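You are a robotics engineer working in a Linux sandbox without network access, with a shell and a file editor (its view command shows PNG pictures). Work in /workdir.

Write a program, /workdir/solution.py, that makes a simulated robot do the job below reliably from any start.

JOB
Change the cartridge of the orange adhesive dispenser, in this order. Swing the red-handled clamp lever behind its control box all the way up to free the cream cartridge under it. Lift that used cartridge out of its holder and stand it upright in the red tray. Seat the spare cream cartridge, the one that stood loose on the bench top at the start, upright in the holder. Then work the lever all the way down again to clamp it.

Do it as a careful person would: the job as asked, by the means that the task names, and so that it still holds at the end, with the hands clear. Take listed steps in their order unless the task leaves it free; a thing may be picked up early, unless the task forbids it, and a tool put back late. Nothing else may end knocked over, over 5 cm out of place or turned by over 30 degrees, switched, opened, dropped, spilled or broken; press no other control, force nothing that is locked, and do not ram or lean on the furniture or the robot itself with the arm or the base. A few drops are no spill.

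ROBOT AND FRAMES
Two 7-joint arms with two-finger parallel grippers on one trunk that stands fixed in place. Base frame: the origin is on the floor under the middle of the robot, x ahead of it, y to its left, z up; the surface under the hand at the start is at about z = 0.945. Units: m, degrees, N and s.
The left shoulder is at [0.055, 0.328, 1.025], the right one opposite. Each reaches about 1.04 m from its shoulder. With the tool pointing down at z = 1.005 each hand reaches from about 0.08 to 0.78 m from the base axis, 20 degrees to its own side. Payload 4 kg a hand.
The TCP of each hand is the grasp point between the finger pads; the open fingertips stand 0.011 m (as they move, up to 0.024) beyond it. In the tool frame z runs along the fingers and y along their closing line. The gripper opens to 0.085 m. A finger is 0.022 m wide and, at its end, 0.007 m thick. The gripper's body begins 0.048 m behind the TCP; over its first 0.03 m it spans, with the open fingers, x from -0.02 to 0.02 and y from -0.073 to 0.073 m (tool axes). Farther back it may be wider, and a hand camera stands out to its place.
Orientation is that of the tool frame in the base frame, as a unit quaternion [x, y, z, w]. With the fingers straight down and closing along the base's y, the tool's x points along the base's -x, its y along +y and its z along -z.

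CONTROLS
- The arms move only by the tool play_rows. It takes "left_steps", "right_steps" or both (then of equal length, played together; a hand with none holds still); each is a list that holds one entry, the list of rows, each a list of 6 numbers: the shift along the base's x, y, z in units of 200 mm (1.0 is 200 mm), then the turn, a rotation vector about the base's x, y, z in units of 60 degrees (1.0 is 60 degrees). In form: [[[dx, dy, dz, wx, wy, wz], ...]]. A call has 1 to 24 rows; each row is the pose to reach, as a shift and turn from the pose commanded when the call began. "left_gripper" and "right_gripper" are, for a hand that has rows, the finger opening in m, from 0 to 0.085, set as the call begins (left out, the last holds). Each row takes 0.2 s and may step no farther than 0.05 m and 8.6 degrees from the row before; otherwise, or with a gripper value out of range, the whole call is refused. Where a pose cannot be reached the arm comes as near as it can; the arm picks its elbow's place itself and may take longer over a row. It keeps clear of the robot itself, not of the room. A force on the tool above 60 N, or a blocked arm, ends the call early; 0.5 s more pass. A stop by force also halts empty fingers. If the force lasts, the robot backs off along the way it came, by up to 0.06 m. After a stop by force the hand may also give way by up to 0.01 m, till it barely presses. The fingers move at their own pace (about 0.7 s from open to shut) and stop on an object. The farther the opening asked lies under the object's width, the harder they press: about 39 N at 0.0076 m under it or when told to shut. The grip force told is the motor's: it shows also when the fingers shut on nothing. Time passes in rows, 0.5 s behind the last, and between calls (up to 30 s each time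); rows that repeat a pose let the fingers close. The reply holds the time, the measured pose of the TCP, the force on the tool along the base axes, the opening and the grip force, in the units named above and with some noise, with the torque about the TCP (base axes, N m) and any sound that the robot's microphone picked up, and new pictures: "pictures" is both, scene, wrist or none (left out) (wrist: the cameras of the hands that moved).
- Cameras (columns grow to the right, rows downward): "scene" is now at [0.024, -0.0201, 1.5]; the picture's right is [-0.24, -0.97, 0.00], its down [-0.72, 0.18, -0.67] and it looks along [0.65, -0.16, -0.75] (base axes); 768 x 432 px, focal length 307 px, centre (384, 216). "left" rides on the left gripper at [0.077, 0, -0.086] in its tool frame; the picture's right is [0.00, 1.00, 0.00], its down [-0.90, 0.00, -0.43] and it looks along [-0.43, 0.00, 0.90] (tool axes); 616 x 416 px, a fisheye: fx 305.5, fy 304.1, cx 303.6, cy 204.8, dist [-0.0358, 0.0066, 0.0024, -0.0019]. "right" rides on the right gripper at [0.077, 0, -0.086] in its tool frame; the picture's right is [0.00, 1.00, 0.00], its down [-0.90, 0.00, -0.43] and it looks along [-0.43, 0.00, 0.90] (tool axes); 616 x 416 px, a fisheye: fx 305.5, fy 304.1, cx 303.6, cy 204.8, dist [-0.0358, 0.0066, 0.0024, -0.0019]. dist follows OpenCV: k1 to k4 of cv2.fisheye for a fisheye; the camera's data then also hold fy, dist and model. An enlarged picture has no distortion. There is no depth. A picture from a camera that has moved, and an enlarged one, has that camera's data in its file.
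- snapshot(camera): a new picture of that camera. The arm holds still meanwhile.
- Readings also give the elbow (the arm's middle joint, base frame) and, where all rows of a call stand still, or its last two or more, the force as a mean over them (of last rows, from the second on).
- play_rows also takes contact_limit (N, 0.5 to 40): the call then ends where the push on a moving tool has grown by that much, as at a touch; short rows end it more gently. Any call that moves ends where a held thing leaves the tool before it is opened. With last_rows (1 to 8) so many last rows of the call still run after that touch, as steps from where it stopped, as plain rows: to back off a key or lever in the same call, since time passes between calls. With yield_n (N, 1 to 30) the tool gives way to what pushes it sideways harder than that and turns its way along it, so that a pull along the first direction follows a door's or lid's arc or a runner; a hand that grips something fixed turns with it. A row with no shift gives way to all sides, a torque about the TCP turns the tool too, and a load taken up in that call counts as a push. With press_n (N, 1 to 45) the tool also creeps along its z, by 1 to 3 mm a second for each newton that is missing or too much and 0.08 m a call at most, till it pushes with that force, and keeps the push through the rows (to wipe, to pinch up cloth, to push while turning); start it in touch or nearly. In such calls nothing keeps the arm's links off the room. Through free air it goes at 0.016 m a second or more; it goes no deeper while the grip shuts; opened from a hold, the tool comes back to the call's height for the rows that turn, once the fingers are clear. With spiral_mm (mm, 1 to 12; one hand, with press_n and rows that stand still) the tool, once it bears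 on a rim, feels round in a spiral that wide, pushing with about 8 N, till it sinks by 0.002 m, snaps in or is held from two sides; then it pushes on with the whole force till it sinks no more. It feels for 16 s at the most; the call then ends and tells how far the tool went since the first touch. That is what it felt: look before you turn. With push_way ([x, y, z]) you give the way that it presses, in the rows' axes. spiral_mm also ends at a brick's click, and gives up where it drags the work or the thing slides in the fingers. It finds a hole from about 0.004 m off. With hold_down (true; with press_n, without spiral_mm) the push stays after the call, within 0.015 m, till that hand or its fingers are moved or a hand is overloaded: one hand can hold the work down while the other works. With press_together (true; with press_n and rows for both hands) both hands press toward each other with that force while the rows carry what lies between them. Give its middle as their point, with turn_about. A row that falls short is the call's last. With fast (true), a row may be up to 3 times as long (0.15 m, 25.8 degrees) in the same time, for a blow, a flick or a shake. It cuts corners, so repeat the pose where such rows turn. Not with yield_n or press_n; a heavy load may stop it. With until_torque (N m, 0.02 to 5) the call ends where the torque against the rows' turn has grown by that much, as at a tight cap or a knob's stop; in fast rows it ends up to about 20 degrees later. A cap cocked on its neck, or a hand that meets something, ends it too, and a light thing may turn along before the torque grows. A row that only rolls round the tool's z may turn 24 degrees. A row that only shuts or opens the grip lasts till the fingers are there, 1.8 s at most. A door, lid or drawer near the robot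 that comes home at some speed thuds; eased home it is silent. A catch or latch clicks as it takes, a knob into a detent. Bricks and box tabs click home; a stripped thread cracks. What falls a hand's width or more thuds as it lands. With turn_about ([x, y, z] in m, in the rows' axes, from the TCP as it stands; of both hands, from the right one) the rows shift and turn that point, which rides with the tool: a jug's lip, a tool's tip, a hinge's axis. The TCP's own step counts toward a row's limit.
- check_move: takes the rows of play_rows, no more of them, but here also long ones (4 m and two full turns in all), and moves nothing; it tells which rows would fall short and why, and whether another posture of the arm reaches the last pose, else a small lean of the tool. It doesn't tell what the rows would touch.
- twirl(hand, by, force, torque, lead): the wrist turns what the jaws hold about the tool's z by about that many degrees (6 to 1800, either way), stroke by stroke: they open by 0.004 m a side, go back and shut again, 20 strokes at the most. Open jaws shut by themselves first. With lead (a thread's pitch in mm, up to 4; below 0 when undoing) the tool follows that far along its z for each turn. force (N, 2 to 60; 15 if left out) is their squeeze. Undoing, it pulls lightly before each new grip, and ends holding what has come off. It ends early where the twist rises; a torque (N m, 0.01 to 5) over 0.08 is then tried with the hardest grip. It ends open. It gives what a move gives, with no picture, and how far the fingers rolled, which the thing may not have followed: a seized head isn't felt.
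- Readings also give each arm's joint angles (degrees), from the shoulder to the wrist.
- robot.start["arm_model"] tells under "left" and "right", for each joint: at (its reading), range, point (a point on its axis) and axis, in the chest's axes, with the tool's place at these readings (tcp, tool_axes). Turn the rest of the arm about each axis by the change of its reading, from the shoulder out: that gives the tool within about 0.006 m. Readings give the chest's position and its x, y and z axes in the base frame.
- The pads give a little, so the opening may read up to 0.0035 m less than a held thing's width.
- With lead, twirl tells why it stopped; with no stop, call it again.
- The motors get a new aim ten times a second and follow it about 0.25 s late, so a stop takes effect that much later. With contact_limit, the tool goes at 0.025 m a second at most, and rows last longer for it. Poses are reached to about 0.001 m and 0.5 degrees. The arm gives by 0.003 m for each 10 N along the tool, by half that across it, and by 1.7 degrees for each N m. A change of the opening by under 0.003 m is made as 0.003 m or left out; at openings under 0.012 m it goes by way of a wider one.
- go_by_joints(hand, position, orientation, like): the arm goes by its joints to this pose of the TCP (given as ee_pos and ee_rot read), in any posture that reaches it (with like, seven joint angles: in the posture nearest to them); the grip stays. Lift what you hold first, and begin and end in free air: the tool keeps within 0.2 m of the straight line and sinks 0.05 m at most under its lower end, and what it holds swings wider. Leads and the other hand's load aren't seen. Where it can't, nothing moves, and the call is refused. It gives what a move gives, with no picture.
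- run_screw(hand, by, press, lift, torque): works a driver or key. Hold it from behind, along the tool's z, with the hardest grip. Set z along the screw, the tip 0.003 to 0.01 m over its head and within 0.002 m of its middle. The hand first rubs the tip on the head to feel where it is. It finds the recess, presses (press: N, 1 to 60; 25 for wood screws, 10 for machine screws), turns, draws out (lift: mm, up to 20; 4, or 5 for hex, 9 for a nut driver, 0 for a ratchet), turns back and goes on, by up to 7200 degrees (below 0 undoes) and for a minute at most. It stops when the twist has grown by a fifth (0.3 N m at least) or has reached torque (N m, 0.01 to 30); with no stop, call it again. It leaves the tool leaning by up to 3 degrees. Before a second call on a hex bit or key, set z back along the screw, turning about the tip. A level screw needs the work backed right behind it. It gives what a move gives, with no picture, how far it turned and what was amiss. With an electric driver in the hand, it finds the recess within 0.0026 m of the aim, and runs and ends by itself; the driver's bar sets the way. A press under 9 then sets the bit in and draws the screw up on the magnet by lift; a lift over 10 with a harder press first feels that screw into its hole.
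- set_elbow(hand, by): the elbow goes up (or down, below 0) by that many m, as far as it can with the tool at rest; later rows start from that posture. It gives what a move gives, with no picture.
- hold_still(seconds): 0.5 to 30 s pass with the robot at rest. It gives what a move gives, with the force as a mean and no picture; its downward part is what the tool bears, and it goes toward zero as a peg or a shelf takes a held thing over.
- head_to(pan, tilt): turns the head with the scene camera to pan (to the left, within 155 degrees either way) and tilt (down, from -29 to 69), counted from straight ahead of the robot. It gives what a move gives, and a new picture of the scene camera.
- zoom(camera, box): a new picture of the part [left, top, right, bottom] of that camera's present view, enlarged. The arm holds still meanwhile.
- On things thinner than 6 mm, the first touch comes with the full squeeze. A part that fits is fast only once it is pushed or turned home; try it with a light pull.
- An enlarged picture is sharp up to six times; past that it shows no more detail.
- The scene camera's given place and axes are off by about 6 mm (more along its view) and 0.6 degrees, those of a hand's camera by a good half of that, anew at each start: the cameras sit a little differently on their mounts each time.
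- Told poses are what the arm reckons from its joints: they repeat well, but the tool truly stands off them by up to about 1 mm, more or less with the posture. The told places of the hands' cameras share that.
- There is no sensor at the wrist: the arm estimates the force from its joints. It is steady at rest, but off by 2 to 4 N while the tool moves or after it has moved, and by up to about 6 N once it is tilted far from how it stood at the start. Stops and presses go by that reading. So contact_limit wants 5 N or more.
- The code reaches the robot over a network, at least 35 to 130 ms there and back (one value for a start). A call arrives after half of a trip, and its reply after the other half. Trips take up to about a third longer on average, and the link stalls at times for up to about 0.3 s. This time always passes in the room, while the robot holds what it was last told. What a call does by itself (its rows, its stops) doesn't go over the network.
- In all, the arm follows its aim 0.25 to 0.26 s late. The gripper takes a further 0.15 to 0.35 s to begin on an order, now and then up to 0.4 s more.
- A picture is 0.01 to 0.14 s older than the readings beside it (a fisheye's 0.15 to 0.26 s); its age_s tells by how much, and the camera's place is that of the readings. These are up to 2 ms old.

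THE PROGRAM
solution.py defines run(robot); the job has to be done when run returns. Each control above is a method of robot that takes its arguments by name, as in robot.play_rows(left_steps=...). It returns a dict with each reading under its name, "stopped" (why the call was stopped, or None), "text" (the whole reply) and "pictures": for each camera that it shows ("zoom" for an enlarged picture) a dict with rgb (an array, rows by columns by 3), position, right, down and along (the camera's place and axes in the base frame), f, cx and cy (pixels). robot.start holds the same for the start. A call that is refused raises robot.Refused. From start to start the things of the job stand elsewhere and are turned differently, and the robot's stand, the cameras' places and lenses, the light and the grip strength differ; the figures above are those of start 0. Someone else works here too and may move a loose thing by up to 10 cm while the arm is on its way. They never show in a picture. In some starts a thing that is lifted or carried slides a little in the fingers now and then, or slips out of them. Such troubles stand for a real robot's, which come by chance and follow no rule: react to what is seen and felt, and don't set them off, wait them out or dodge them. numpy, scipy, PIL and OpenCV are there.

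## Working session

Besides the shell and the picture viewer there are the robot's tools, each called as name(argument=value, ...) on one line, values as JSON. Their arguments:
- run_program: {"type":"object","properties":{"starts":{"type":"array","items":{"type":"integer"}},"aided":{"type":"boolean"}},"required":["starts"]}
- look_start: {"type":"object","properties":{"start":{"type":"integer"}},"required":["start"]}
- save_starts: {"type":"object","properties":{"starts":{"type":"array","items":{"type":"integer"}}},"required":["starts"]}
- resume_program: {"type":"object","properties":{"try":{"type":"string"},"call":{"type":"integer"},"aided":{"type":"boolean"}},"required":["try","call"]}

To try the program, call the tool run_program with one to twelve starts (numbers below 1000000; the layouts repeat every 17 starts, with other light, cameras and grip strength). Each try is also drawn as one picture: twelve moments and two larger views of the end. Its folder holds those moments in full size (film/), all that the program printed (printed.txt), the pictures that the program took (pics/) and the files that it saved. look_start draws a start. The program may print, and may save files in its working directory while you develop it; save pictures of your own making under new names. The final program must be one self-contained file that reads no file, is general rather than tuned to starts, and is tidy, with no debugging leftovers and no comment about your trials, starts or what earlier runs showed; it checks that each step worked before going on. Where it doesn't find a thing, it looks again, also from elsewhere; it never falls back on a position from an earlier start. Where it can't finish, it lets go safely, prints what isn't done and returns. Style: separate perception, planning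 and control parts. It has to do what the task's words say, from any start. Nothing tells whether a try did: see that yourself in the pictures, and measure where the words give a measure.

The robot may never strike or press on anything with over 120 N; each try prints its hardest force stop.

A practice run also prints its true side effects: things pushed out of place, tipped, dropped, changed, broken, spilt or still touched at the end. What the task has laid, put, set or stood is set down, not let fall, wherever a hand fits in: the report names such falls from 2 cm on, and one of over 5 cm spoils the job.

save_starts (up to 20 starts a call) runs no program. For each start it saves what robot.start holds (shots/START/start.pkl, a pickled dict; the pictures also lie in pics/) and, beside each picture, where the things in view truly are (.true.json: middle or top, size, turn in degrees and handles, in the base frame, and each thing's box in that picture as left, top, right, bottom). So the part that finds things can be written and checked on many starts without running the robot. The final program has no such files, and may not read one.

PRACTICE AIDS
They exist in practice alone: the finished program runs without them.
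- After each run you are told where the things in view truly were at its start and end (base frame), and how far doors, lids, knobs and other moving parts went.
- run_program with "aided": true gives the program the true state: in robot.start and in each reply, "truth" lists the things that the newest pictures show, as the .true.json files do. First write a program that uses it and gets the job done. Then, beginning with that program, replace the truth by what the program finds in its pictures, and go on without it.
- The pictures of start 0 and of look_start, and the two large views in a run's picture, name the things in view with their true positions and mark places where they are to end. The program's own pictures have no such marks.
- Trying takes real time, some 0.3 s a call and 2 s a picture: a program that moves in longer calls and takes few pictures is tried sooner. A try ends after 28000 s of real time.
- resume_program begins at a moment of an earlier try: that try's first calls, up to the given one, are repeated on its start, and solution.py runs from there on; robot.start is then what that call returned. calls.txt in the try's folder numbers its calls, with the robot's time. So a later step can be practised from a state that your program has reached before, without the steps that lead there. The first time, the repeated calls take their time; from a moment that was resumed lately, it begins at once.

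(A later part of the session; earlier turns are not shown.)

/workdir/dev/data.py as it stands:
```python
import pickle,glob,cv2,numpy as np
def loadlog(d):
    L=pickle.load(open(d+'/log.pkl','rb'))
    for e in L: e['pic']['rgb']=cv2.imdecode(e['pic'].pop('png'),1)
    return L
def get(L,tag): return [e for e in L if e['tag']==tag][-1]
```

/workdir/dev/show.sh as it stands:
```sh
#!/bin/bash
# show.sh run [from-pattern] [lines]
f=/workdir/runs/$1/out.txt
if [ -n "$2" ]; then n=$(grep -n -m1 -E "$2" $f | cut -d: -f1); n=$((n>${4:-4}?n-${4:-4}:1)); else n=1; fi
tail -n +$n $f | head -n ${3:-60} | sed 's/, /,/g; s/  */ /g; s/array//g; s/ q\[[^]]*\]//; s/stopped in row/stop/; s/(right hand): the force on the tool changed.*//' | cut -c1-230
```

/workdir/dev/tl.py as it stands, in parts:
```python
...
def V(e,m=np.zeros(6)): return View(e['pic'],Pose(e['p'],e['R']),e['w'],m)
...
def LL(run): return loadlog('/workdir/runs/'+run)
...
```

run_program(starts=[100,101,102,103,104,105,106,107,108,109,110,111])

```text
start 100: the program ran to its end; ended at 192 s after 135 calls; force stops 0; side effects: none; picture: runs/014_start100/film.png
truly, at the start (base frame, m): adhesive coupling lever middle [0.694, -0.033, 1.05], turned to 100.1 degrees (shut 0.0, open 103.0); adhesive cartridge middle [0.71, -0.02, 0.953], turned -90.0 degrees; hold tray top [0.372, 0.111, 0.864], turned -76.0 degrees; adhesive cartridge middle [0.433, -0.115, 0.932], turned 103.0 degrees; adhesive holder top [0.71, -0.02, 0.88], turned -90.0 degrees; curing plate heat dial middle [0.359, -0.28, 0.902], turned to -0.0 degrees (shut 0.0, open 180.0); parts tray middle [0.372, 0.111, 0.88], turned -76.0 degrees; adhesive dispenser dose button middle [0.47, -0.075, 0.915], slid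 to -0.0 (shut 0.0, open 0.005); adhesive turntable middle [0.61, 0.17, 0.929], turned to 0.0 degrees (shut 0.0, open 360.0); filter end cap middle [0.395, -0.59, 0.867], turned 90.0 degrees; pleat pack middle [0.541, -0.591, 0.915], turned 90.0 degrees; adhesive dispenser power switch middle [0.469, 0.005, 0.908], turned to 90.0 degrees (shut 0.0, open 90.0); pleating machine crank middle [0.58, 0.715, 1.026], turned to 0.0 degrees (shut 0.0, open 360.0)
truly, at the end (base frame, m): adhesive coupling lever middle [0.694, -0.033, 1.05], turned to 100.1 degrees (shut 0.0, open 103.0); adhesive cartridge middle [0.394, 0.116, 0.936], turned -76.0 degrees; hold tray top [0.372, 0.111, 0.864], turned -76.0 degrees; adhesive cartridge middle [0.711, -0.02, 0.952], turned 90.0 degrees; adhesive holder top [0.71, -0.02, 0.88], turned -90.0 degrees; curing plate heat dial middle [0.359, -0.28, 0.902], turned to -0.0 degrees (shut 0.0, open 180.0); adhesive dispenser dose button middle [0.47, -0.075, 0.915], slid to -0.0 (shut 0.0, open 0.005); adhesive dispenser power switch middle [0.469, 0.005, 0.908], turned to 90.0 degrees (shut 0.0, open 90.0)
truly, parts that move: adhesive coupling lever turns from 0 (shut) to 103 (open) degrees: 100.1 at the start, -0 to 100.1 on the way, 100.1 at the end; curing plate heat dial turns from 0 (shut) to 180 (open) degrees: -0 at the start, -0 to -0 on the way, -0 at the end; adhesive dispenser dose button slides from 0 (shut) to 5 (open) mm: -0 at the start, -0 to -0 on the way, -0 at the end; adhesive turntable turns from 0 (shut) to 360 (open) degrees: 0 at the start, 0 to 0 on the way, 0 at the end; adhesive dispenser power switch turns from 0 (shut) to 90 (open) degrees: 90 at the start, 90 to 90 on the way, 90 at the end; pleating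 machine crank turns from 0 (shut) to 360 (open) degrees: 0 at the start, 0 to 0 on the way, 0 at the end
The cartridge is changed and clamped.

start 101: the program ran to its end; ended at 206 s after 133 calls; force stops 0; side effects: none; picture: runs/014_start101/film.png
truly, at the start (base frame, m): adhesive coupling lever middle [0.644, -0.033, 1.05], turned to 100.1 degrees (shut 0.0, open 103.0); adhesive cartridge middle [0.66, -0.02, 0.953], turned -90.0 degrees; hold tray top [0.334, 0.322, 0.864], turned -131.0 degrees; adhesive cartridge middle [0.326, -0.078, 0.932], turned 166.0 degrees; adhesive holder top [0.66, -0.02, 0.88], turned -90.0 degrees; curing plate heat dial middle [0.309, -0.28, 0.902], turned to -0.0 degrees (shut 0.0, open 180.0); parts tray middle [0.334, 0.322, 0.88], turned -131.0 degrees; adhesive turntable middle [0.56, 0.17, 0.929], turned to 0.0 degrees (shut 0.0, open 360.0); adhesive dispenser dose button middle [0.42, -0.075, 0.915], slid to -0.0 (shut 0.0, open 0.005); pleat pack middle [0.491, -0.591, 0.915], turned 90.0 degrees; filter end cap middle [0.29, -0.562, 0.867], turned 90.0 degrees; adhesive dispenser power switch middle [0.419, 0.005, 0.908], turned to 90.0 degrees (shut 0.0, open 90.0); pleating machine crank middle [0.53, 0.715, 1.026], turned to 0.0 degrees (shut 0.0, open 360.0); filter end cap middle [0.29, -0.687, 0.867], turned 90.0 degrees
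truly, at the end (base frame, m): adhesive coupling lever middle [0.644, -0.033, 1.05], turned to 100.1 degrees (shut 0.0, open 103.0); adhesive cartridge middle [0.335, 0.323, 0.936], turned -71.0 degrees; hold tray top [0.334, 0.322, 0.864], turned -131.0 degrees; adhesive cartridge middle [0.66, -0.019, 0.952], turned 180.0 degrees; adhesive holder top [0.66, -0.02, 0.88], turned -90.0 degrees; curing plate heat dial middle [0.309, -0.28, 0.902], turned to -0.0 degrees (shut 0.0, open 180.0); adhesive dispenser dose button middle [0.42, -0.075, 0.915], slid to -0.0 (shut 0.0, open 0.005); adhesive dispenser power switch middle [0.419, 0.005, 0.908], turned to 90.0 degrees (shut 0.0, open 90.0)
truly, parts that move: adhesive coupling lever turns from 0 (shut) to 103 (open) degrees: 100.1 at the start, -0 to 100.1 on the way, 100.1 at the end; curing plate heat dial turns from 0 (shut) to 180 (open) degrees: -0 at the start, -0 to -0 on the way, -0 at the end; adhesive turntable turns from 0 (shut) to 360 (open) degrees: 0 at the start, 0 to 0 on the way, 0 at the end; adhesive dispenser dose button slides from 0 (shut) to 5 (open) mm: -0 at the start, -0 to -0 on the way, -0 at the end; adhesive dispenser power switch turns from 0 (shut) to 90 (open) degrees: 90 at the start, 90 to 90 on the way, 90 at the end; pleating machine crank turns from 0 (shut) to 360 (open) degrees: 0 at the start, 0 to 0 on the way, 0 at the end
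The cartridge is changed and clamped.

start 102: the program ran to its end; ended at 209 s after 133 calls; force stops 0; side effects: none; picture: runs/014_start102/film.png
truly, at the start (base frame, m): adhesive coupling lever middle [0.644, -0.133, 1.05], turned to 100.1 degrees (shut 0.0, open 103.0); adhesive cartridge middle [0.66, -0.12, 0.953], turned -90.0 degrees; hold tray top [0.264, 0.093, 0.864], turned -167.0 degrees; adhesive cartridge middle [0.363, -0.163, 0.932], turned 44.0 degrees; adhesive holder top [0.66, -0.12, 0.88], turned -90.0 degrees; curing plate heat dial middle [0.309, -0.38, 0.902], turned to -0.0 degrees (shut 0.0, open 180.0); adhesive dispenser dose button middle [0.42, -0.175, 0.915], slid to -0.0 (shut 0.0, open 0.005); adhesive dispenser power switch middle [0.419, -0.095, 0.908], turned to 90.0 degrees (shut 0.0, open 90.0); pleating machine crank middle [0.53, 0.615, 1.026], turned to 0.0 degrees (shut 0.0, open 360.0); parts tray middle [0.264, 0.093, 0.88], turned -167.0 degrees; adhesive turntable middle [0.56, 0.07, 0.929], turned to 0.0 degrees (shut 0.0, open 360.0); pleating roller carriage middle [0.53, 0.63, 0.938], slid to -0.0 (shut 0.0, open 0.012); pleating roller middle [0.53, 0.63, 0.938], turned to 0.0 degrees (shut 0.0, open 360.0); filter end cap middle [0.29, -0.649, 0.867], turned 90.0 degrees; pleat pack middle [0.491, -0.691, 0.915], turned 90.0 degrees
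truly, at the end (base frame, m): adhesive coupling lever middle [0.644, -0.133, 1.05], turned to 100.1 degrees (shut 0.0, open 103.0); adhesive cartridge middle [0.265, 0.093, 0.936], turned -67.0 degrees; hold tray top [0.264, 0.093, 0.864], turned -167.0 degrees; adhesive cartridge middle [0.661, -0.119, 0.952], turned 180.0 degrees; adhesive holder top [0.66, -0.12, 0.88], turned -90.0 degrees; adhesive dispenser dose button middle [0.42, -0.175, 0.915], slid to -0.0 (shut 0.0, open 0.005); adhesive dispenser power switch middle [0.419, -0.095, 0.908], turned to 90.0 degrees (shut 0.0, open 90.0); curing plate heat dial middle [0.309, -0.38, 0.902], turned to -0.0 degrees (shut 0.0, open 180.0)
truly, parts that move: adhesive coupling lever turns from 0 (shut) to 103 (open) degrees: 100.1 at the start, -0 to 100.1 on the way, 100.1 at the end; curing plate heat dial turns from 0 (shut) to 180 (open) degrees: -0 at the start, -0 to -0 on the way, -0 at the end; adhesive dispenser dose button slides from 0 (shut) to 5 (open) mm: -0 at the start, -0 to -0 on the way, -0 at the end; adhesive dispenser power switch turns from 0 (shut) to 90 (open) degrees: 90 at the start, 90 to 90 on the way, 90 at the end; pleating machine crank turns from 0 (shut) to 360 (open) degrees: 0 at the start, 0 to 0 on the way, 0 at the end; adhesive turntable turns from 0 (shut) to 360 (open) degrees: 0 at the start, 0 to 0 on the way, 0 at the end; pleating roller carriage slides from 0 (shut) to 12 (open) mm: -0 at the start, -0 to -0 on the way, -0 at the end; pleating roller turns from 0 (shut) to 360 (open) degrees: 0 at the start, 0 to 0 on the way, 0 at the end
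The cartridge is changed and clamped.

start 103: the program ran to its end; ended at 338 s after 213 calls; force stops 0; side effects: none; picture: runs/014_start103/film.png
truly, at the start (base frame, m): adhesive coupling lever middle [0.644, -0.083, 1.05], turned to 100.1 degrees (shut 0.0, open 103.0); adhesive cartridge middle [0.66, -0.07, 0.953], turned -90.0 degrees; hold tray top [0.376, 0.28, 0.864], turned 160.0 degrees; adhesive cartridge middle [0.215, -0.108, 0.932], turned 39.0 degrees; adhesive holder top [0.66, -0.07, 0.88], turned -90.0 degrees; curing plate heat dial middle [0.309, -0.33, 0.902], turned to -0.0 degrees (shut 0.0, open 180.0); parts tray middle [0.376, 0.28, 0.88], turned 160.0 degrees; adhesive dispenser dose button middle [0.42, -0.125, 0.915], slid to -0.0 (shut 0.0, open 0.005); adhesive turntable middle [0.56, 0.12, 0.929], turned to 0.0 degrees (shut 0.0, open 360.0); adhesive dispenser power switch middle [0.419, -0.045, 0.908], turned to 90.0 degrees (shut 0.0, open 90.0); pleating machine crank middle [0.53, 0.665, 1.026], turned to 0.0 degrees (shut 0.0, open 360.0); pleat pack middle [0.491, -0.641, 0.915], turned 90.0 degrees; pleating roller carriage middle [0.53, 0.68, 0.938], slid to -0.0 (shut 0.0, open 0.012); pleating roller middle [0.53, 0.68, 0.938], turned to 0.0 degrees (shut 0.0, open 360.0); filter end cap middle [0.238, -0.64, 0.867], turned 90.0 degrees
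truly, at the end (base frame, m): adhesive coupling lever middle [0.644, -0.083, 1.05], turned to 100.1 degrees (shut 0.0, open 103.0); adhesive cartridge middle [0.376, 0.281, 0.936], turned -70.0 degrees; hold tray top [0.376, 0.28, 0.864], turned 160.0 degrees; adhesive cartridge middle [0.66, -0.071, 0.952], turned 90.0 degrees; adhesive holder top [0.66, -0.07, 0.88], turned -90.0 degrees; adhesive dispenser dose button middle [0.42, -0.125, 0.915], slid to -0.0 (shut 0.0, open 0.005); curing plate heat dial middle [0.309, -0.33, 0.902], turned to -0.0 degrees (shut 0.0, open 180.0); adhesive dispenser power switch middle [0.419, -0.045, 0.908], turned to 90.0 degrees (shut 0.0, open 90.0)
truly, parts that move: adhesive coupling lever turns from 0 (shut) to 103 (open) degrees: 100.1 at the start, 0 to 100.1 on the way, 100.1 at the end; curing plate heat dial turns from 0 (shut) to 180 (open) degrees: -0 at the start, -0 to -0 on the way, -0 at the end; adhesive dispenser dose button slides from 0 (shut) to 5 (open) mm: -0 at the start, -0 to -0 on the way, -0 at the end; adhesive turntable turns from 0 (shut) to 360 (open) degrees: 0 at the start, 0 to 0 on the way, 0 at the end; adhesive dispenser power switch turns from 0 (shut) to 90 (open) degrees: 90 at the start, 90 to 90 on the way, 90 at the end; pleating machine crank turns from 0 (shut) to 360 (open) degrees: 0 at the start, 0 to 0 on the way, 0 at the end; pleating roller carriage slides from 0 (shut) to 12 (open) mm: -0 at the start, -0 to -0 on the way, -0 at the end; pleating roller turns from 0 (shut) to 360 (open) degrees: 0 at the start, 0 to 0 on the way, 0 at the end
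Setback: the cartridge slipped out of the fingers.
The cartridge is changed and clamped.

start 104: the program ran to its end; ended at 199 s after 130 calls; force stops 0; side effects: none; picture: runs/014_start104/film.png
truly, at the start (base frame, m): adhesive coupling lever middle [0.694, -0.083, 1.05], turned to 100.1 degrees (shut 0.0, open 103.0); adhesive cartridge middle [0.71, -0.07, 0.953], turned -90.0 degrees; hold tray top [0.319, 0.179, 0.864], turned -154.0 degrees; adhesive cartridge middle [0.414, -0.148, 0.932], turned -112.0 degrees; adhesive holder top [0.71, -0.07, 0.88], turned -90.0 degrees; curing plate heat dial middle [0.359, -0.33, 0.902], turned to -0.0 degrees (shut 0.0, open 180.0); parts tray middle [0.319, 0.179, 0.88], turned -154.0 degrees; adhesive dispenser dose button middle [0.47, -0.125, 0.915], slid to -0.0 (shut 0.0, open 0.005); adhesive dispenser power switch middle [0.469, -0.045, 0.908], turned to 90.0 degrees (shut 0.0, open 90.0); adhesive turntable middle [0.61, 0.12, 0.929], turned to 0.0 degrees (shut 0.0, open 360.0); pleating machine crank middle [0.58, 0.665, 1.026], turned to 0.0 degrees (shut 0.0, open 360.0); pleat pack middle [0.541, -0.641, 0.915], turned 90.0 degrees; filter end cap middle [0.288, -0.64, 0.867], turned 90.0 degrees; pleating roller middle [0.58, 0.68, 0.938], turned to 0.0 degrees (shut 0.0, open 360.0); pleating roller carriage middle [0.58, 0.68, 0.938], slid to -0.0 (shut 0.0, open 0.012)
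truly, at the end (base frame, m): adhesive coupling lever middle [0.694, -0.083, 1.05], turned to 100.1 degrees (shut 0.0, open 103.0); adhesive cartridge middle [0.32, 0.179, 0.936], turned -74.0 degrees; hold tray top [0.319, 0.179, 0.864], turned -154.0 degrees; adhesive cartridge middle [0.71, -0.071, 0.952], turned -90.0 degrees; adhesive holder top [0.71, -0.07, 0.88], turned -90.0 degrees; curing plate heat dial middle [0.359, -0.33, 0.902], turned to -0.0 degrees (shut 0.0, open 180.0); adhesive dispenser dose button middle [0.47, -0.125, 0.915], slid to -0.0 (shut 0.0, open 0.005); adhesive dispenser power switch middle [0.469, -0.045, 0.908], turned to 90.0 degrees (shut 0.0, open 90.0)
truly, parts that move: adhesive coupling lever turns from 0 (shut) to 103 (open) degrees: 100.1 at the start, -0 to 100.1 on the way, 100.1 at the end; curing plate heat dial turns from 0 (shut) to 180 (open) degrees: -0 at the start, -0 to -0 on the way, -0 at the end; adhesive dispenser dose button slides from 0 (shut) to 5 (open) mm: -0 at the start, -0 to -0 on the way, -0 at the end; adhesive dispenser power switch turns from 0 (shut) to 90 (open) degrees: 90 at the start, 90 to 90 on the way, 90 at the end; adhesive turntable turns from 0 (shut) to 360 (open) degrees: 0 at the start, 0 to 0 on the way, 0 at the end; pleating machine crank turns from 0 (shut) to 360 (open) degrees: 0 at the start, 0 to 0 on the way, 0 at the end; pleating roller turns from 0 (shut) to 360 (open) degrees: 0 at the start, 0 to 0 on the way, 0 at the end; pleating roller carriage slides from 0 (shut) to 12 (open) mm: -0 at the start, -0 to -0 on the way, -0 at the end
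The cartridge is changed and clamped.

start 105: the program ran to its end; ended at 75 s after 46 calls; force stops 0; side effects: none; picture: runs/014_start105/film.png
truly, at the start (base frame, m): adhesive coupling lever middle [0.644, -0.083, 1.05], turned to 100.1 degrees (shut 0.0, open 103.0); adhesive cartridge middle [0.66, -0.07, 0.953], turned -90.0 degrees; hold tray top [0.262, 0.067, 0.864], turned -134.0 degrees; adhesive cartridge middle [0.343, -0.167, 0.932], turned 173.0 degrees; adhesive holder top [0.66, -0.07, 0.88], turned -90.0 degrees; curing plate heat dial middle [0.309, -0.33, 0.902], turned to -0.0 degrees (shut 0.0, open 180.0); adhesive dispenser dose button middle [0.42, -0.125, 0.915], slid to -0.0 (shut 0.0, open 0.005); adhesive turntable middle [0.56, 0.12, 0.929], turned to 0.0 degrees (shut 0.0, open 360.0); adhesive dispenser power switch middle [0.419, -0.045, 0.908], turned to 90.0 degrees (shut 0.0, open 90.0); pleating machine crank middle [0.53, 0.665, 1.026], turned to 0.0 degrees (shut 0.0, open 360.0); filter end cap middle [0.29, -0.604, 0.867], turned 90.0 degrees; parts tray middle [0.262, 0.067, 0.88], turned -134.0 degrees; pleat pack middle [0.491, -0.641, 0.915], turned 90.0 degrees; pleating roller middle [0.53, 0.68, 0.938], turned to 0.0 degrees (shut 0.0, open 360.0); pleating roller carriage middle [0.53, 0.68, 0.938], slid to -0.0 (shut 0.0, open 0.012)
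truly, at the end (base frame, m): adhesive coupling lever middle [0.644, -0.083, 1.05], turned to 100.1 degrees (shut 0.0, open 103.0); adhesive cartridge middle [0.66, -0.07, 0.953], turned -90.0 degrees; hold tray top [0.262, 0.067, 0.864], turned -134.0 degrees; adhesive cartridge middle [0.343, -0.167, 0.932], turned 173.0 degrees; adhesive holder top [0.66, -0.07, 0.88], turned -90.0 degrees; adhesive dispenser dose button middle [0.42, -0.125, 0.915], slid to -0.0 (shut 0.0, open 0.005); curing plate heat dial middle [0.309, -0.33, 0.902], turned to -0.0 degrees (shut 0.0, open 180.0); adhesive dispenser power switch middle [0.419, -0.045, 0.908], turned to 90.0 degrees (shut 0.0, open 90.0)
truly, parts that move: adhesive coupling lever turns from 0 (shut) to 103 (open) degrees: 100.1 at the start, 100.1 to 100.1 on the way, 100.1 at the end; curing plate heat dial turns from 0 (shut) to 180 (open) degrees: -0 at the start, -0 to -0 on the way, -0 at the end; adhesive dispenser dose button slides from 0 (shut) to 5 (open) mm: -0 at the start, -0 to -0 on the way, -0 at the end; adhesive turntable turns from 0 (shut) to 360 (open) degrees: 0 at the start, 0 to 0 on the way, 0 at the end; adhesive dispenser power switch turns from 0 (shut) to 90 (open) degrees: 90 at the start, 90 to 90 on the way, 90 at the end; pleating machine crank turns from 0 (shut) to 360 (open) degrees: 0 at the start, 0 to 0 on the way, 0 at the end; pleating roller turns from 0 (shut) to 360 (open) degrees: 0 at the start, 0 to 0 on the way, 0 at the end; pleating roller carriage slides from 0 (shut) to 12 (open) mm: -0 at the start, -0 to -0 on the way, -0 at the end
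Stopped: the spare cartridge was not found.
Not done: swing the lever up; stand the used cartridge in the tray; seat the spare cartridge; clamp it.

start 106: the program ran to its end; ended at 207 s after 135 calls; force stops 0; side effects: none; picture: runs/014_start106/film.png
truly, at the start (base frame, m): adhesive coupling lever middle [0.644, -0.183, 1.05], turned to 100.1 degrees (shut 0.0, open 103.0); adhesive cartridge middle [0.66, -0.17, 0.953], turned -90.0 degrees; hold tray top [0.338, 0.233, 0.864], turned -161.0 degrees; adhesive cartridge middle [0.238, -0.213, 0.932], turned -43.0 degrees; adhesive holder top [0.66, -0.17, 0.88], turned -90.0 degrees; adhesive dispenser dose button middle [0.42, -0.225, 0.915], slid to -0.0 (shut 0.0, open 0.005); curing plate heat dial middle [0.309, -0.43, 0.902], turned to -0.0 degrees (shut 0.0, open 180.0); parts tray middle [0.338, 0.233, 0.88], turned -161.0 degrees; adhesive dispenser power switch middle [0.419, -0.145, 0.908], turned to 90.0 degrees (shut 0.0, open 90.0); pleating machine crank middle [0.53, 0.565, 1.026], turned to 0.0 degrees (shut 0.0, open 360.0); pleating roller carriage middle [0.53, 0.58, 0.938], slid to -0.0 (shut 0.0, open 0.012); pleating roller middle [0.53, 0.58, 0.938], turned to 0.0 degrees (shut 0.0, open 360.0); adhesive turntable middle [0.56, 0.02, 0.929], turned to 0.0 degrees (shut 0.0, open 360.0); filter paper reel middle [0.74, 0.58, 1.15], turned to 0.0 degrees (shut 0.0, open 360.0)
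truly, at the end (base frame, m): adhesive coupling lever middle [0.644, -0.183, 1.05], turned to 100.1 degrees (shut 0.0, open 103.0); adhesive cartridge middle [0.338, 0.233, 0.936], turned -71.0 degrees; hold tray top [0.338, 0.233, 0.864], turned -161.0 degrees; adhesive cartridge middle [0.66, -0.17, 0.952], turned 0.0 degrees; adhesive holder top [0.66, -0.17, 0.88], turned -90.0 degrees; adhesive dispenser dose button middle [0.42, -0.225, 0.915], slid to -0.0 (shut 0.0, open 0.005); adhesive dispenser power switch middle [0.419, -0.145, 0.908], turned to 90.0 degrees (shut 0.0, open 90.0); curing plate heat dial middle [0.309, -0.43, 0.902], turned to -0.0 degrees (shut 0.0, open 180.0); adhesive turntable middle [0.56, 0.02, 0.929], turned to 0.0 degrees (shut 0.0, open 360.0)
truly, parts that move: adhesive coupling lever turns from 0 (shut) to 103 (open) degrees: 100.1 at the start, -0 to 100.1 on the way, 100.1 at the end; adhesive dispenser dose button slides from 0 (shut) to 5 (open) mm: -0 at the start, -0 to -0 on the way, -0 at the end; curing plate heat dial turns from 0 (shut) to 180 (open) degrees: -0 at the start, -0 to -0 on the way, -0 at the end; adhesive dispenser power switch turns from 0 (shut) to 90 (open) degrees: 90 at the start, 90 to 90 on the way, 90 at the end; pleating machine crank turns from 0 (shut) to 360 (open) degrees: 0 at the start, 0 to 0 on the way, 0 at the end; pleating roller carriage slides from 0 (shut) to 12 (open) mm: -0 at the start, -0 to -0 on the way, -0 at the end; pleating roller turns from 0 (shut) to 360 (open) degrees: 0 at the start, 0 to 0 on the way, 0 at the end; adhesive turntable turns from 0 (shut) to 360 (open) degrees: 0 at the start, 0 to 0 on the way, 0 at the end
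The cartridge is changed and clamped.

start 107: the program ran to its end; ended at 195 s after 131 calls; force stops 0; side effects: none; picture: runs/014_start107/film.png
truly, at the start (base frame, m): adhesive coupling lever middle [0.694, -0.033, 1.05], turned to 100.1 degrees (shut 0.0, open 103.0); adhesive cartridge middle [0.71, -0.02, 0.953], turned -90.0 degrees; hold tray top [0.34, 0.23, 0.864], turned -125.0 degrees; adhesive cartridge middle [0.335, -0.052, 0.932], turned -92.0 degrees; curing plate heat dial middle [0.359, -0.28, 0.902], turned to -0.0 degrees (shut 0.0, open 180.0); parts tray middle [0.34, 0.23, 0.88], turned -125.0 degrees; adhesive dispenser dose button middle [0.47, -0.075, 0.915], slid to -0.0 (shut 0.0, open 0.005); adhesive turntable middle [0.61, 0.17, 0.929], turned to 0.0 degrees (shut 0.0, open 360.0); filter end cap middle [0.385, -0.59, 0.867], turned 90.0 degrees; pleat pack middle [0.541, -0.591, 0.915], turned 90.0 degrees; adhesive dispenser power switch middle [0.469, 0.005, 0.908], turned to 90.0 degrees (shut 0.0, open 90.0); pleating machine crank middle [0.58, 0.715, 1.026], turned to 0.0 degrees (shut 0.0, open 360.0)
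truly, at the end (base frame, m): adhesive coupling lever middle [0.694, -0.033, 1.05], turned to 100.1 degrees (shut 0.0, open 103.0); adhesive cartridge middle [0.34, 0.23, 0.936], turned -75.0 degrees; hold tray top [0.34, 0.23, 0.864], turned -125.0 degrees; adhesive cartridge middle [0.711, -0.02, 0.952], turned -90.0 degrees; curing plate heat dial middle [0.359, -0.28, 0.902], turned to -0.0 degrees (shut 0.0, open 180.0); adhesive dispenser dose button middle [0.47, -0.075, 0.915], slid to -0.0 (shut 0.0, open 0.005); adhesive dispenser power switch middle [0.469, 0.005, 0.908], turned to 90.0 degrees (shut 0.0, open 90.0)
truly, parts that move: adhesive coupling lever turns from 0 (shut) to 103 (open) degrees: 100.1 at the start, -0 to 100.2 on the way, 100.1 at the end; curing plate heat dial turns from 0 (shut) to 180 (open) degrees: -0 at the start, -0 to -0 on the way, -0 at the end; adhesive dispenser dose button slides from 0 (shut) to 5 (open) mm: -0 at the start, -0 to -0 on the way, -0 at the end; adhesive turntable turns from 0 (shut) to 360 (open) degrees: 0 at the start, 0 to 0 on the way, 0 at the end; adhesive dispenser power switch turns from 0 (shut) to 90 (open) degrees: 90 at the start, 90 to 90 on the way, 90 at the end; pleating machine crank turns from 0 (shut) to 360 (open) degrees: 0 at the start, 0 to 0 on the way, 0 at the end
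The cartridge is changed and clamped.

start 108: the program ran to its end; ended at 215 s after 134 calls; force stops 0; side effects: none; picture: runs/014_start108/film.png
truly, at the start (base frame, m): adhesive coupling lever middle [0.644, -0.083, 1.05], turned to 100.1 degrees (shut 0.0, open 103.0); adhesive cartridge middle [0.66, -0.07, 0.953], turned -90.0 degrees; hold tray top [0.33, 0.213, 0.864], turned 52.0 degrees; adhesive cartridge middle [0.284, -0.099, 0.932], turned 45.0 degrees; adhesive holder top [0.66, -0.07, 0.88], turned -90.0 degrees; curing plate heat dial middle [0.309, -0.33, 0.902], turned to -0.0 degrees (shut 0.0, open 180.0); parts tray middle [0.33, 0.213, 0.88], turned 52.0 degrees; adhesive dispenser dose button middle [0.42, -0.125, 0.915], slid to -0.0 (shut 0.0, open 0.005); adhesive turntable middle [0.56, 0.12, 0.929], turned to 0.0 degrees (shut 0.0, open 360.0); adhesive dispenser power switch middle [0.419, -0.045, 0.908], turned to 90.0 degrees (shut 0.0, open 90.0); pleating machine crank middle [0.53, 0.665, 1.026], turned to 0.0 degrees (shut 0.0, open 360.0); pleat pack middle [0.491, -0.641, 0.915], turned 90.0 degrees; filter end cap middle [0.321, -0.64, 0.867], turned 90.0 degrees; pleating roller middle [0.53, 0.68, 0.938], turned to 0.0 degrees (shut 0.0, open 360.0); pleating roller carriage middle [0.53, 0.68, 0.938], slid to -0.0 (shut 0.0, open 0.012)
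truly, at the end (base frame, m): adhesive coupling lever middle [0.644, -0.083, 1.05], turned to 100.1 degrees (shut 0.0, open 103.0); adhesive cartridge middle [0.331, 0.214, 0.936], turned -68.0 degrees; hold tray top [0.33, 0.213, 0.864], turned 52.0 degrees; adhesive cartridge middle [0.659, -0.07, 0.952], turned 0.0 degrees; adhesive holder top [0.66, -0.07, 0.88], turned -90.0 degrees; adhesive dispenser dose button middle [0.42, -0.125, 0.915], slid to -0.0 (shut 0.0, open 0.005); curing plate heat dial middle [0.309, -0.33, 0.902], turned to -0.0 degrees (shut 0.0, open 180.0); adhesive dispenser power switch middle [0.419, -0.045, 0.908], turned to 90.0 degrees (shut 0.0, open 90.0)
truly, parts that move: adhesive coupling lever turns from 0 (shut) to 103 (open) degrees: 100.1 at the start, -0 to 100.1 on the way, 100.1 at the end; curing plate heat dial turns from 0 (shut) to 180 (open) degrees: -0 at the start, -0 to -0 on the way, -0 at the end; adhesive dispenser dose button slides from 0 (shut) to 5 (open) mm: -0 at the start, -0 to -0 on the way, -0 at the end; adhesive turntable turns from 0 (shut) to 360 (open) degrees: 0 at the start, 0 to 0 on the way, 0 at the end; adhesive dispenser power switch turns from 0 (shut) to 90 (open) degrees: 90 at the start, 90 to 90 on the way, 90 at the end; pleating machine crank turns from 0 (shut) to 360 (open) degrees: 0 at the start, 0 to 0 on the way, 0 at the end; pleating roller turns from 0 (shut) to 360 (open) degrees: 0 at the start, 0 to 0 on the way, 0 at the end; pleating roller carriage slides from 0 (shut) to 12 (open) mm: -0 at the start, -0 to -0 on the way, -0 at the end
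The cartridge is changed and clamped.

start 109: the program ran to its end; ended at 191 s after 131 calls; force stops 0; side effects: none; picture: runs/014_start109/film.png
truly, at the start (base frame, m): adhesive coupling lever middle [0.644, -0.033, 1.05], turned to 100.1 degrees (shut 0.0, open 103.0); adhesive cartridge middle [0.66, -0.02, 0.953], turned -90.0 degrees; hold tray top [0.25, 0.098, 0.864], turned -104.0 degrees; adhesive cartridge middle [0.374, -0.096, 0.932], turned -24.0 degrees; adhesive holder top [0.66, -0.02, 0.88], turned -90.0 degrees; curing plate heat dial middle [0.309, -0.28, 0.902], turned to -0.0 degrees (shut 0.0, open 180.0); adhesive turntable middle [0.56, 0.17, 0.929], turned to 0.0 degrees (shut 0.0, open 360.0); adhesive dispenser dose button middle [0.42, -0.075, 0.915], slid to -0.0 (shut 0.0, open 0.005); filter end cap middle [0.29, -0.545, 0.867], turned 90.0 degrees; pleat pack middle [0.491, -0.591, 0.915], turned 90.0 degrees; parts tray middle [0.25, 0.098, 0.88], turned -104.0 degrees; adhesive dispenser power switch middle [0.419, 0.005, 0.908], turned to 90.0 degrees (shut 0.0, open 90.0); pleating machine crank middle [0.53, 0.715, 1.026], turned to 0.0 degrees (shut 0.0, open 360.0); filter end cap middle [0.29, -0.67, 0.867], turned 90.0 degrees
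truly, at the end (base frame, m): adhesive coupling lever middle [0.644, -0.033, 1.05], turned to 100.1 degrees (shut 0.0, open 103.0); adhesive cartridge middle [0.25, 0.098, 0.936], turned -64.0 degrees; hold tray top [0.25, 0.098, 0.864], turned -104.0 degrees; adhesive cartridge middle [0.66, -0.021, 0.952], turned 0.0 degrees; adhesive holder top [0.66, -0.02, 0.88], turned -90.0 degrees; curing plate heat dial middle [0.309, -0.28, 0.902], turned to -0.0 degrees (shut 0.0, open 180.0); adhesive dispenser dose button middle [0.42, -0.075, 0.915], slid to -0.0 (shut 0.0, open 0.005); adhesive dispenser power switch middle [0.419, 0.005, 0.908], turned to 90.0 degrees (shut 0.0, open 90.0)
truly, parts that move: adhesive coupling lever turns from 0 (shut) to 103 (open) degrees: 100.1 at the start, -0 to 100.1 on the way, 100.1 at the end; curing plate heat dial turns from 0 (shut) to 180 (open) degrees: -0 at the start, -0 to -0 on the way, -0 at the end; adhesive turntable turns from 0 (shut) to 360 (open) degrees: 0 at the start, 0 to 0 on the way, 0 at the end; adhesive dispenser dose button slides from 0 (shut) to 5 (open) mm: -0 at the start, -0 to -0 on the way, -0 at the end; adhesive dispenser power switch turns from 0 (shut) to 90 (open) degrees: 90 at the start, 90 to 90 on the way, 90 at the end; pleating machine crank turns from 0 (shut) to 360 (open) degrees: 0 at the start, 0 to 0 on the way, 0 at the end
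The cartridge is changed and clamped.

start 110: the program ran to its end; ended at 191 s after 132 calls; force stops 0; side effects: none; picture: runs/014_start110/film.png
truly, at the start (base frame, m): adhesive coupling lever middle [0.644, -0.083, 1.05], turned to 100.1 degrees (shut 0.0, open 103.0); adhesive cartridge middle [0.66, -0.07, 0.953], turned -90.0 degrees; hold tray top [0.364, 0.308, 0.864], turned -66.0 degrees; adhesive cartridge middle [0.22, -0.107, 0.932], turned 177.0 degrees; adhesive holder top [0.66, -0.07, 0.88], turned -90.0 degrees; curing plate heat dial middle [0.309, -0.33, 0.902], turned to -0.0 degrees (shut 0.0, open 180.0); parts tray middle [0.364, 0.308, 0.88], turned -66.0 degrees; adhesive dispenser dose button middle [0.42, -0.125, 0.915], slid to -0.0 (shut 0.0, open 0.005); adhesive turntable middle [0.56, 0.12, 0.929], turned to 0.0 degrees (shut 0.0, open 360.0); adhesive dispenser power switch middle [0.419, -0.045, 0.908], turned to 90.0 degrees (shut 0.0, open 90.0); pleating machine crank middle [0.53, 0.665, 1.026], turned to 0.0 degrees (shut 0.0, open 360.0); filter end cap middle [0.29, -0.6, 0.867], turned 90.0 degrees; pleat pack middle [0.491, -0.641, 0.915], turned 90.0 degrees; pleating roller carriage middle [0.53, 0.68, 0.938], slid to -0.0 (shut 0.0, open 0.012); pleating roller middle [0.53, 0.68, 0.938], turned to 0.0 degrees (shut 0.0, open 360.0)
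truly, at the end (base frame, m): adhesive coupling lever middle [0.644, -0.083, 1.05], turned to 100.1 degrees (shut 0.0, open 103.0); adhesive cartridge middle [0.367, 0.31, 0.936], turned -66.0 degrees; hold tray top [0.364, 0.308, 0.864], turned -66.0 degrees; adhesive cartridge middle [0.661, -0.069, 0.952], turned 180.0 degrees; adhesive holder top [0.66, -0.07, 0.88], turned -90.0 degrees; adhesive dispenser dose button middle [0.42, -0.125, 0.915], slid to -0.0 (shut 0.0, open 0.005); curing plate heat dial middle [0.309, -0.33, 0.902], turned to -0.0 degrees (shut 0.0, open 180.0); adhesive dispenser power switch middle [0.419, -0.045, 0.908], turned to 90.0 degrees (shut 0.0, open 90.0)
truly, parts that move: adhesive coupling lever turns from 0 (shut) to 103 (open) degrees: 100.1 at the start, -0 to 100.1 on the way, 100.1 at the end; curing plate heat dial turns from 0 (shut) to 180 (open) degrees: -0 at the start, -0 to -0 on the way, -0 at the end; adhesive dispenser dose button slides from 0 (shut) to 5 (open) mm: -0 at the start, -0 to -0 on the way, -0 at the end; adhesive turntable turns from 0 (shut) to 360 (open) degrees: 0 at the start, 0 to 0 on the way, 0 at the end; adhesive dispenser power switch turns from 0 (shut) to 90 (open) degrees: 90 at the start, 90 to 90 on the way, 90 at the end; pleating machine crank turns from 0 (shut) to 360 (open) degrees: 0 at the start, 0 to 0 on the way, 0 at the end; pleating roller carriage slides from 0 (shut) to 12 (open) mm: -0 at the start, -0 to -0 on the way, -0 at the end; pleating roller turns from 0 (shut) to 360 (open) degrees: 0 at the start, 0 to 0 on the way, 0 at the end
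The cartridge is changed and clamped.

start 111: the program ran to its end; ended at 235 s after 172 calls; force stops 0; side effects: none; picture: runs/014_start111/film.png
truly, at the start (base frame, m): adhesive coupling lever middle [0.694, -0.033, 1.05], turned to 100.1 degrees (shut 0.0, open 103.0); adhesive cartridge middle [0.71, -0.02, 0.953], turned -90.0 degrees; hold tray top [0.366, 0.206, 0.864], turned 42.0 degrees; adhesive cartridge middle [0.322, -0.067, 0.932], turned -81.0 degrees; adhesive holder top [0.71, -0.02, 0.88], turned -90.0 degrees; curing plate heat dial middle [0.359, -0.28, 0.902], turned to -0.0 degrees (shut 0.0, open 180.0); parts tray middle [0.366, 0.206, 0.88], turned 42.0 degrees; adhesive dispenser dose button middle [0.47, -0.075, 0.915], slid to -0.0 (shut 0.0, open 0.005); adhesive turntable middle [0.61, 0.17, 0.929], turned to 0.0 degrees (shut 0.0, open 360.0); pleat pack middle [0.541, -0.591, 0.915], turned 90.0 degrees; filter end cap middle [0.304, -0.59, 0.867], turned 90.0 degrees; adhesive dispenser power switch middle [0.469, 0.005, 0.908], turned to 90.0 degrees (shut 0.0, open 90.0); pleating machine crank middle [0.58, 0.715, 1.026], turned to 0.0 degrees (shut 0.0, open 360.0)
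truly, at the end (base frame, m): adhesive coupling lever middle [0.694, -0.033, 1.05], turned to 100.1 degrees (shut 0.0, open 103.0); adhesive cartridge middle [0.367, 0.207, 0.936], turned -67.0 degrees; hold tray top [0.366, 0.206, 0.864], turned 42.0 degrees; adhesive cartridge middle [0.709, -0.02, 0.952], turned -90.0 degrees; adhesive holder top [0.71, -0.02, 0.88], turned -90.0 degrees; curing plate heat dial middle [0.359, -0.28, 0.902], turned to -0.0 degrees (shut 0.0, open 180.0); adhesive dispenser dose button middle [0.47, -0.075, 0.915], slid to -0.0 (shut 0.0, open 0.005); adhesive dispenser power switch middle [0.469, 0.005, 0.908], turned to 90.0 degrees (shut 0.0, open 90.0)
truly, parts that move: adhesive coupling lever turns from 0 (shut) to 103 (open) degrees: 100.1 at the start, -0 to 100.1 on the way, 100.1 at the end; curing plate heat dial turns from 0 (shut) to 180 (open) degrees: -0 at the start, -0 to -0 on the way, -0 at the end; adhesive dispenser dose button slides from 0 (shut) to 5 (open) mm: -0 at the start, -0 to -0 on the way, -0 at the end; adhesive turntable turns from 0 (shut) to 360 (open) degrees: 0 at the start, 0 to 0 on the way, 0 at the end; adhesive dispenser power switch turns from 0 (shut) to 90 (open) degrees: 90 at the start, 90 to 90 on the way, 90 at the end; pleating machine crank turns from 0 (shut) to 360 (open) degrees: 0 at the start, 0 to 0 on the way, 0 at the end
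Setback: the cartridge slipped out of the fingers.
The cartridge is changed and clamped.
```

```bash
cd /workdir/dev; ./show.sh 014_start105 | grep -v " play" | cut -c1-170 | head -50; cat tl.py; ls ../runs/014_start105/pics | head -30
```

```text
 go_b t14.4 n0 p[0.3734,-0.3353,1.1292] F[0.0,-0.5,0.4] w0.0853/0.0 
 go_b t20.0 n0 p[0.3506,-0.2201,1.2351] F[-0.2,-0.5,0.5] w0.0853/0.1 
 look 0 [ 0.3994 -0.1807 1.2199] a[ -2. -22. -5.] | T 
 look 1 [0.4001 0.0001 1.2197] a[ -2. -22. -5.] | T 
 look 2 [0.3795 0.1595 1.22 ] a[ -2. -22. -5.] | T 
find_loose_things
 look 3 [0.2714 0.1249 1.2003] a[-0. 0. 21.] | T 
 update_tray True 0.1s [0.263 0.067 0.856]
 new_cartridges [] 0.2s 
 new_cartridges [] 0.1s 
 look 4 [ 0.2688 -0.1242 1.2002] a[-0. -0. 14.] | T 
 update_tray True 0.0s [0.262 0.066 0.856]
 new_cartridges [] 0.3s 
 new_cartridges [] 0.0s 
 look 5 [0.125 0.2587 1.1499] a[ 12. -28. 24.] | T 
 update_tray False 0.0s [0.262 0.066 0.856]
 update_tray True 0.0s [0.263 0.066 0.856]
 new_cartridges [] 0.3s 
 new_cartridges [] 0.0s 
 look 6 [ 0.2686 -0.3207 1.2001] a[-0. -0. 1.] | T 
 update_tray False 0.0s [0.263 0.066 0.856]
 update_tray True 0.1s [0.263 0.066 0.856]
 new_cartridges [] 0.4s 
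 new_cartridges [] 0.1s 
 look 7 [0.2702 0.0057 1.1994] a[ 0. -0. 19.] | T 
 update_tray True 0.0s [0.262 0.066 0.856]
 new_cartridges [] 0.6s 
 new_cartridges [] 0.1s 
 look 8 [0.1939 0.1915 1.1859] a[ 6. -14. 23.] | T 
 update_tray True 0.0s [0.264 0.067 0.856]
 new_cartridges [] 0.6s 
 new_cartridges [] 0.1s 
 look 9 [ 0.2681 -0.2233 1.2002] a[ 0. -0. 8.] | T 
 update_tray True 0.0s [0.26 0.068 0.856]
 new_cartridges [] 0.7s 
 new_cartridges [] 0.1s 
>>> Stopped: the spare cartridge was not found.
withdraw
free_hand
go_home
 go_b t74.7 n0 p[0.3497,-0.2198,1.2353] F[-1.2,-0.9,-0.1] w0.0853/0.1 
>>> Not done: swing the lever up; stand the used cartridge in the tray; seat the spare cartridge; clamp it.
from sol import *
from data import *
from draw import save
import pickle,time,sys
np.set_printoptions(precision=4,suppress=True,linewidth=170)
D2,M=pickle.load(open('/workdir/dev/dims.pkl','rb'))
def V(e,m=np.zeros(6)): return View(e['pic'],Pose(e['p'],e['R']),e['w'],m)
def tstation(L):
    lev=[t for t in get(L,'station_b')['truth'] if 'lever' in t['name']][0]; return Pose(np.array(lev['pivot'])+[-0.075,0,-0.175])
def draw(view,parts,k=1,crop=None,mask=True):
    h,w=view.rgb.shape[:2]; crop=crop or (0,0,w,h)
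    rgb=view.rgb.copy()
    if mask:
        m=cv2.resize(np.isfinite(view.depth).astype(np.uint8),(w,h),interpolation=cv2.INTER_NEAREST)>0; rgb[m]=rgb[m]*0.75+[0,0,60]
    im=cv2.resize(rgb.astype(np.uint8)[crop[1]:crop[3],crop[0]:crop[2]],None,fx=k,fy=k,interpolation=cv2.INTER_CUBIC)
    for _,uv,n,o in visible_edges(view,parts):
        for p,oo in zip(uv,o): cv2.circle(im,tuple(np.round(((p-crop[:2]+0.5)*k-0.5)*8).astype(int).tolist()),6,(255,255,0) if oo else (0,0,255),-1,cv2.LINE_AA,3)
    return im
RUNS=sorted(d.split('/')[-2] for d in glob.glob('/workdir/runs/00[45]*/log.pkl'))

def LL(run): return loadlog('/workdir/runs/'+run)
def mkscene(e):
    s=e['scene']; sc=Scene(Pose(*s['station'])); sc.lever=s['lever']; sc.tray=s['tray'] and Pose(*s['tray'])
    sc.cartridges={k:Pose(*v) for k,v in s['cartridges'].items()}; sc.lost=set(s['lost']); return sc
def why(sc,name):
    c=sc.cartridges[name]; obs=sc.obstacles(name); hand=hand_points(AROUND_CARTRIDGE)
    print('cartridge rel',sc.station.inverse()(c(.065*Z)),'axis',c.R[:,2].round(2))
    for (slant, height, back, cost), yaw, roll in itertools.product(HOLDS, [a+b for a in range(0, 360, 90) for b in (0,-15,15)], (0,)):
        tool = c @ Pose(height * Z, hand_rotation(yaw, slant, roll)).backed(back)
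        if tool.R[2,2]<-0.4:
            ps=[tool.backed(p*STANDOFF) for p in (0,.3,.6,1)]
            d=np.array([clearance(np.array([p(hand) for p in ps]),[o]).min(axis=0) for o in obs]); i,j=np.unravel_index(d.argmin(),d.shape)
            print(slant,yaw,roll,attitude(tool).round(),int(in_reach(tool)),int(in_reach(ps[-1])),length(stretch(tool)).round(3),round(wrist_bend(ps[-1])),d.min().round(3),sc.station.inverse()(obs[i][1](obs[i][0].middle)).round(2),hand[j].round(2))
000_left.json
000_left.png
000_right.json
000_right.png
000_scene.json
000_scene.png
009_right.json
009_right.png
013_right.json
013_right.png
016_right.json
016_right.png
021_right.json
021_right.png
026_right.json
026_right.png
031_right.json
031_right.png
037_right.json
037_right.png
043_right.json
043_right.png
048_right.json
048_right.png
053_right.json
053_right.png
```

```bash
cd /workdir/dev; cat data.py draw.py; cat > t6.py <<'EOF'
from tl import *
L=LL('014_start105')
ims=[]
for i in (1,4,6,9):
    v=V(L[i]); ims.append(L[i]['pic']['rgb'])
v=V(L[9]); c=np.dstack([v.colours[k] for k in('red','cap','pale')])*255
v=V(L[4]); c4=np.dstack([v.colours[k] for k in('red','cap','pale')])*255
im=np.vstack([np.hstack([ims[0],ims[3]]),np.hstack([c4,c]).astype(np.uint8)])
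cv2.imwrite('/tmp/a.png',im[...,::-1])
EOF
python t6.py
```

```text
import pickle,glob,cv2,numpy as np
def loadlog(d):
    L=pickle.load(open(d+'/log.pkl','rb'))
    for e in L: e['pic']['rgb']=cv2.imdecode(e['pic'].pop('png'),1)
    return L
def get(L,tag): return [e for e in L if e['tag']==tag][-1]
from camlib import *
from PIL import Image
import itertools
def boxedges(lo,hi):
    C=np.array(list(itertools.product(*zip(lo,hi))))
    return [(C[i],C[j]) for i in range(8) for j in range(i) if (C[i]!=C[j]).sum()==1]
def circle(c,r,axis=2,n=32):
    a=np.linspace(0,2*np.pi,n+1); o=[i for i in range(3) if i!=axis]
    P=np.tile(np.array(c,float),(n+1,1)); P[:,o[0]]+=r*np.cos(a); P[:,o[1]]+=r*np.sin(a)
    return list(zip(P[:-1],P[1:]))
def overlay(cam,edges,crop=None,k=2,col=(255,255,0)):
    h,w=cam.rgb.shape[:2]; crop=crop or (0,0,w,h)
    im=cv2.resize(cam.rgb[crop[1]:crop[3],crop[0]:crop[2]],None,fx=k,fy=k,interpolation=cv2.INTER_CUBIC)
    for a,b in edges:
        P=np.linspace(a,b,12); uv=(cam.proj(P)-crop[:2])*k-0.5
        cv2.polylines(im,[np.round(uv*8).astype(np.int32)],False,col,1,cv2.LINE_AA,3)
    return im
def save(ims,cols=2,out='../pics/a.png'):
    rows=[ims[i:i+cols] for i in range(0,len(ims),cols)]
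    W=max(sum(i.shape[1] for i in r) for r in rows);H=sum(max(i.shape[0] for i in r) for r in rows)
    o=np.zeros((H,W,3),np.uint8);y=0
    for r in rows:
        x=0
        for i in r: o[y:y+i.shape[0],x:x+i.shape[1]]=i; x+=i.shape[1]
        y+=max(i.shape[0] for i in r)
    Image.fromarray(o).save(out)
```

View /tmp/a.png

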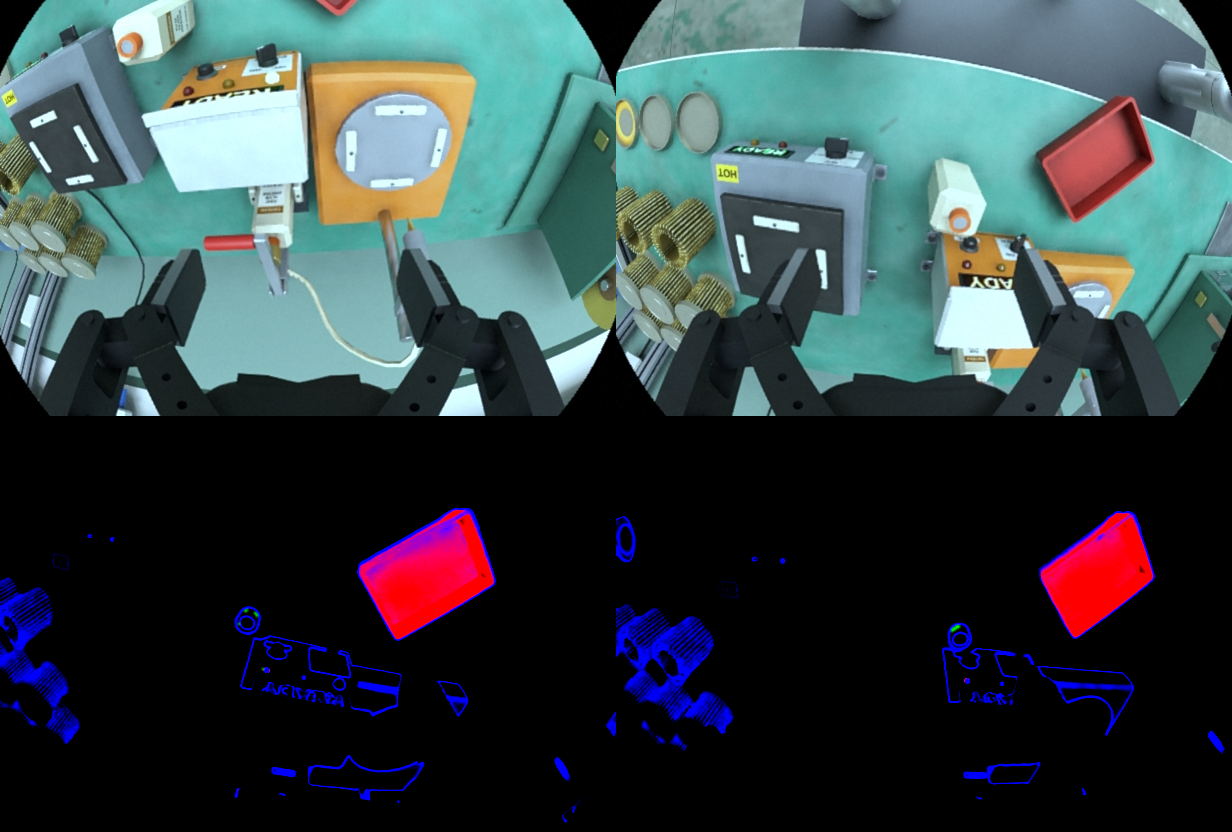

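save_starts(starts=[200,201,202,203,204,205,206,207,208,209,210,211,212,213,214,215,216,217,218,219])

```text
shots/200: start.pkl, pics/000_scene.true.json, pics/000_right.true.json, pics/000_left.true.json
shots/201: start.pkl, pics/000_scene.true.json, pics/000_right.true.json, pics/000_left.true.json
shots/202: start.pkl, pics/000_scene.true.json, pics/000_right.true.json, pics/000_left.true.json
shots/203: start.pkl, pics/000_scene.true.json, pics/000_right.true.json, pics/000_left.true.json
shots/204: start.pkl, pics/000_scene.true.json, pics/000_right.true.json, pics/000_left.true.json
shots/205: start.pkl, pics/000_scene.true.json, pics/000_right.true.json, pics/000_left.true.json
shots/206: start.pkl, pics/000_scene.true.json, pics/000_right.true.json, pics/000_left.true.json
shots/207: start.pkl, pics/000_scene.true.json, pics/000_right.true.json, pics/000_left.true.json
shots/208: start.pkl, pics/000_scene.true.json, pics/000_right.true.json, pics/000_left.true.json
shots/209: start.pkl, pics/000_scene.true.json, pics/000_right.true.json, pics/000_left.true.json
shots/210: start.pkl, pics/000_scene.true.json, pics/000_right.true.json, pics/000_left.true.json
shots/211: start.pkl, pics/000_scene.true.json, pics/000_right.true.json, pics/000_left.true.json
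shots/212: start.pkl, pics/000_scene.true.json, pics/000_right.true.json, pics/000_left.true.json
shots/213: start.pkl, pics/000_scene.true.json, pics/000_right.true.json, pics/000_left.true.json
shots/214: start.pkl, pics/000_scene.true.json, pics/000_right.true.json, pics/000_left.true.json
shots/215: start.pkl, pics/000_scene.true.json, pics/000_right.true.json, pics/000_left.true.json
shots/216: start.pkl, pics/000_scene.true.json, pics/000_right.true.json, pics/000_left.true.json
shots/217: start.pkl, pics/000_scene.true.json, pics/000_right.true.json, pics/000_left.true.json
shots/218: start.pkl, pics/000_scene.true.json, pics/000_right.true.json, pics/000_left.true.json
shots/219: start.pkl, pics/000_scene.true.json, pics/000_right.true.json, pics/000_left.true.json
```

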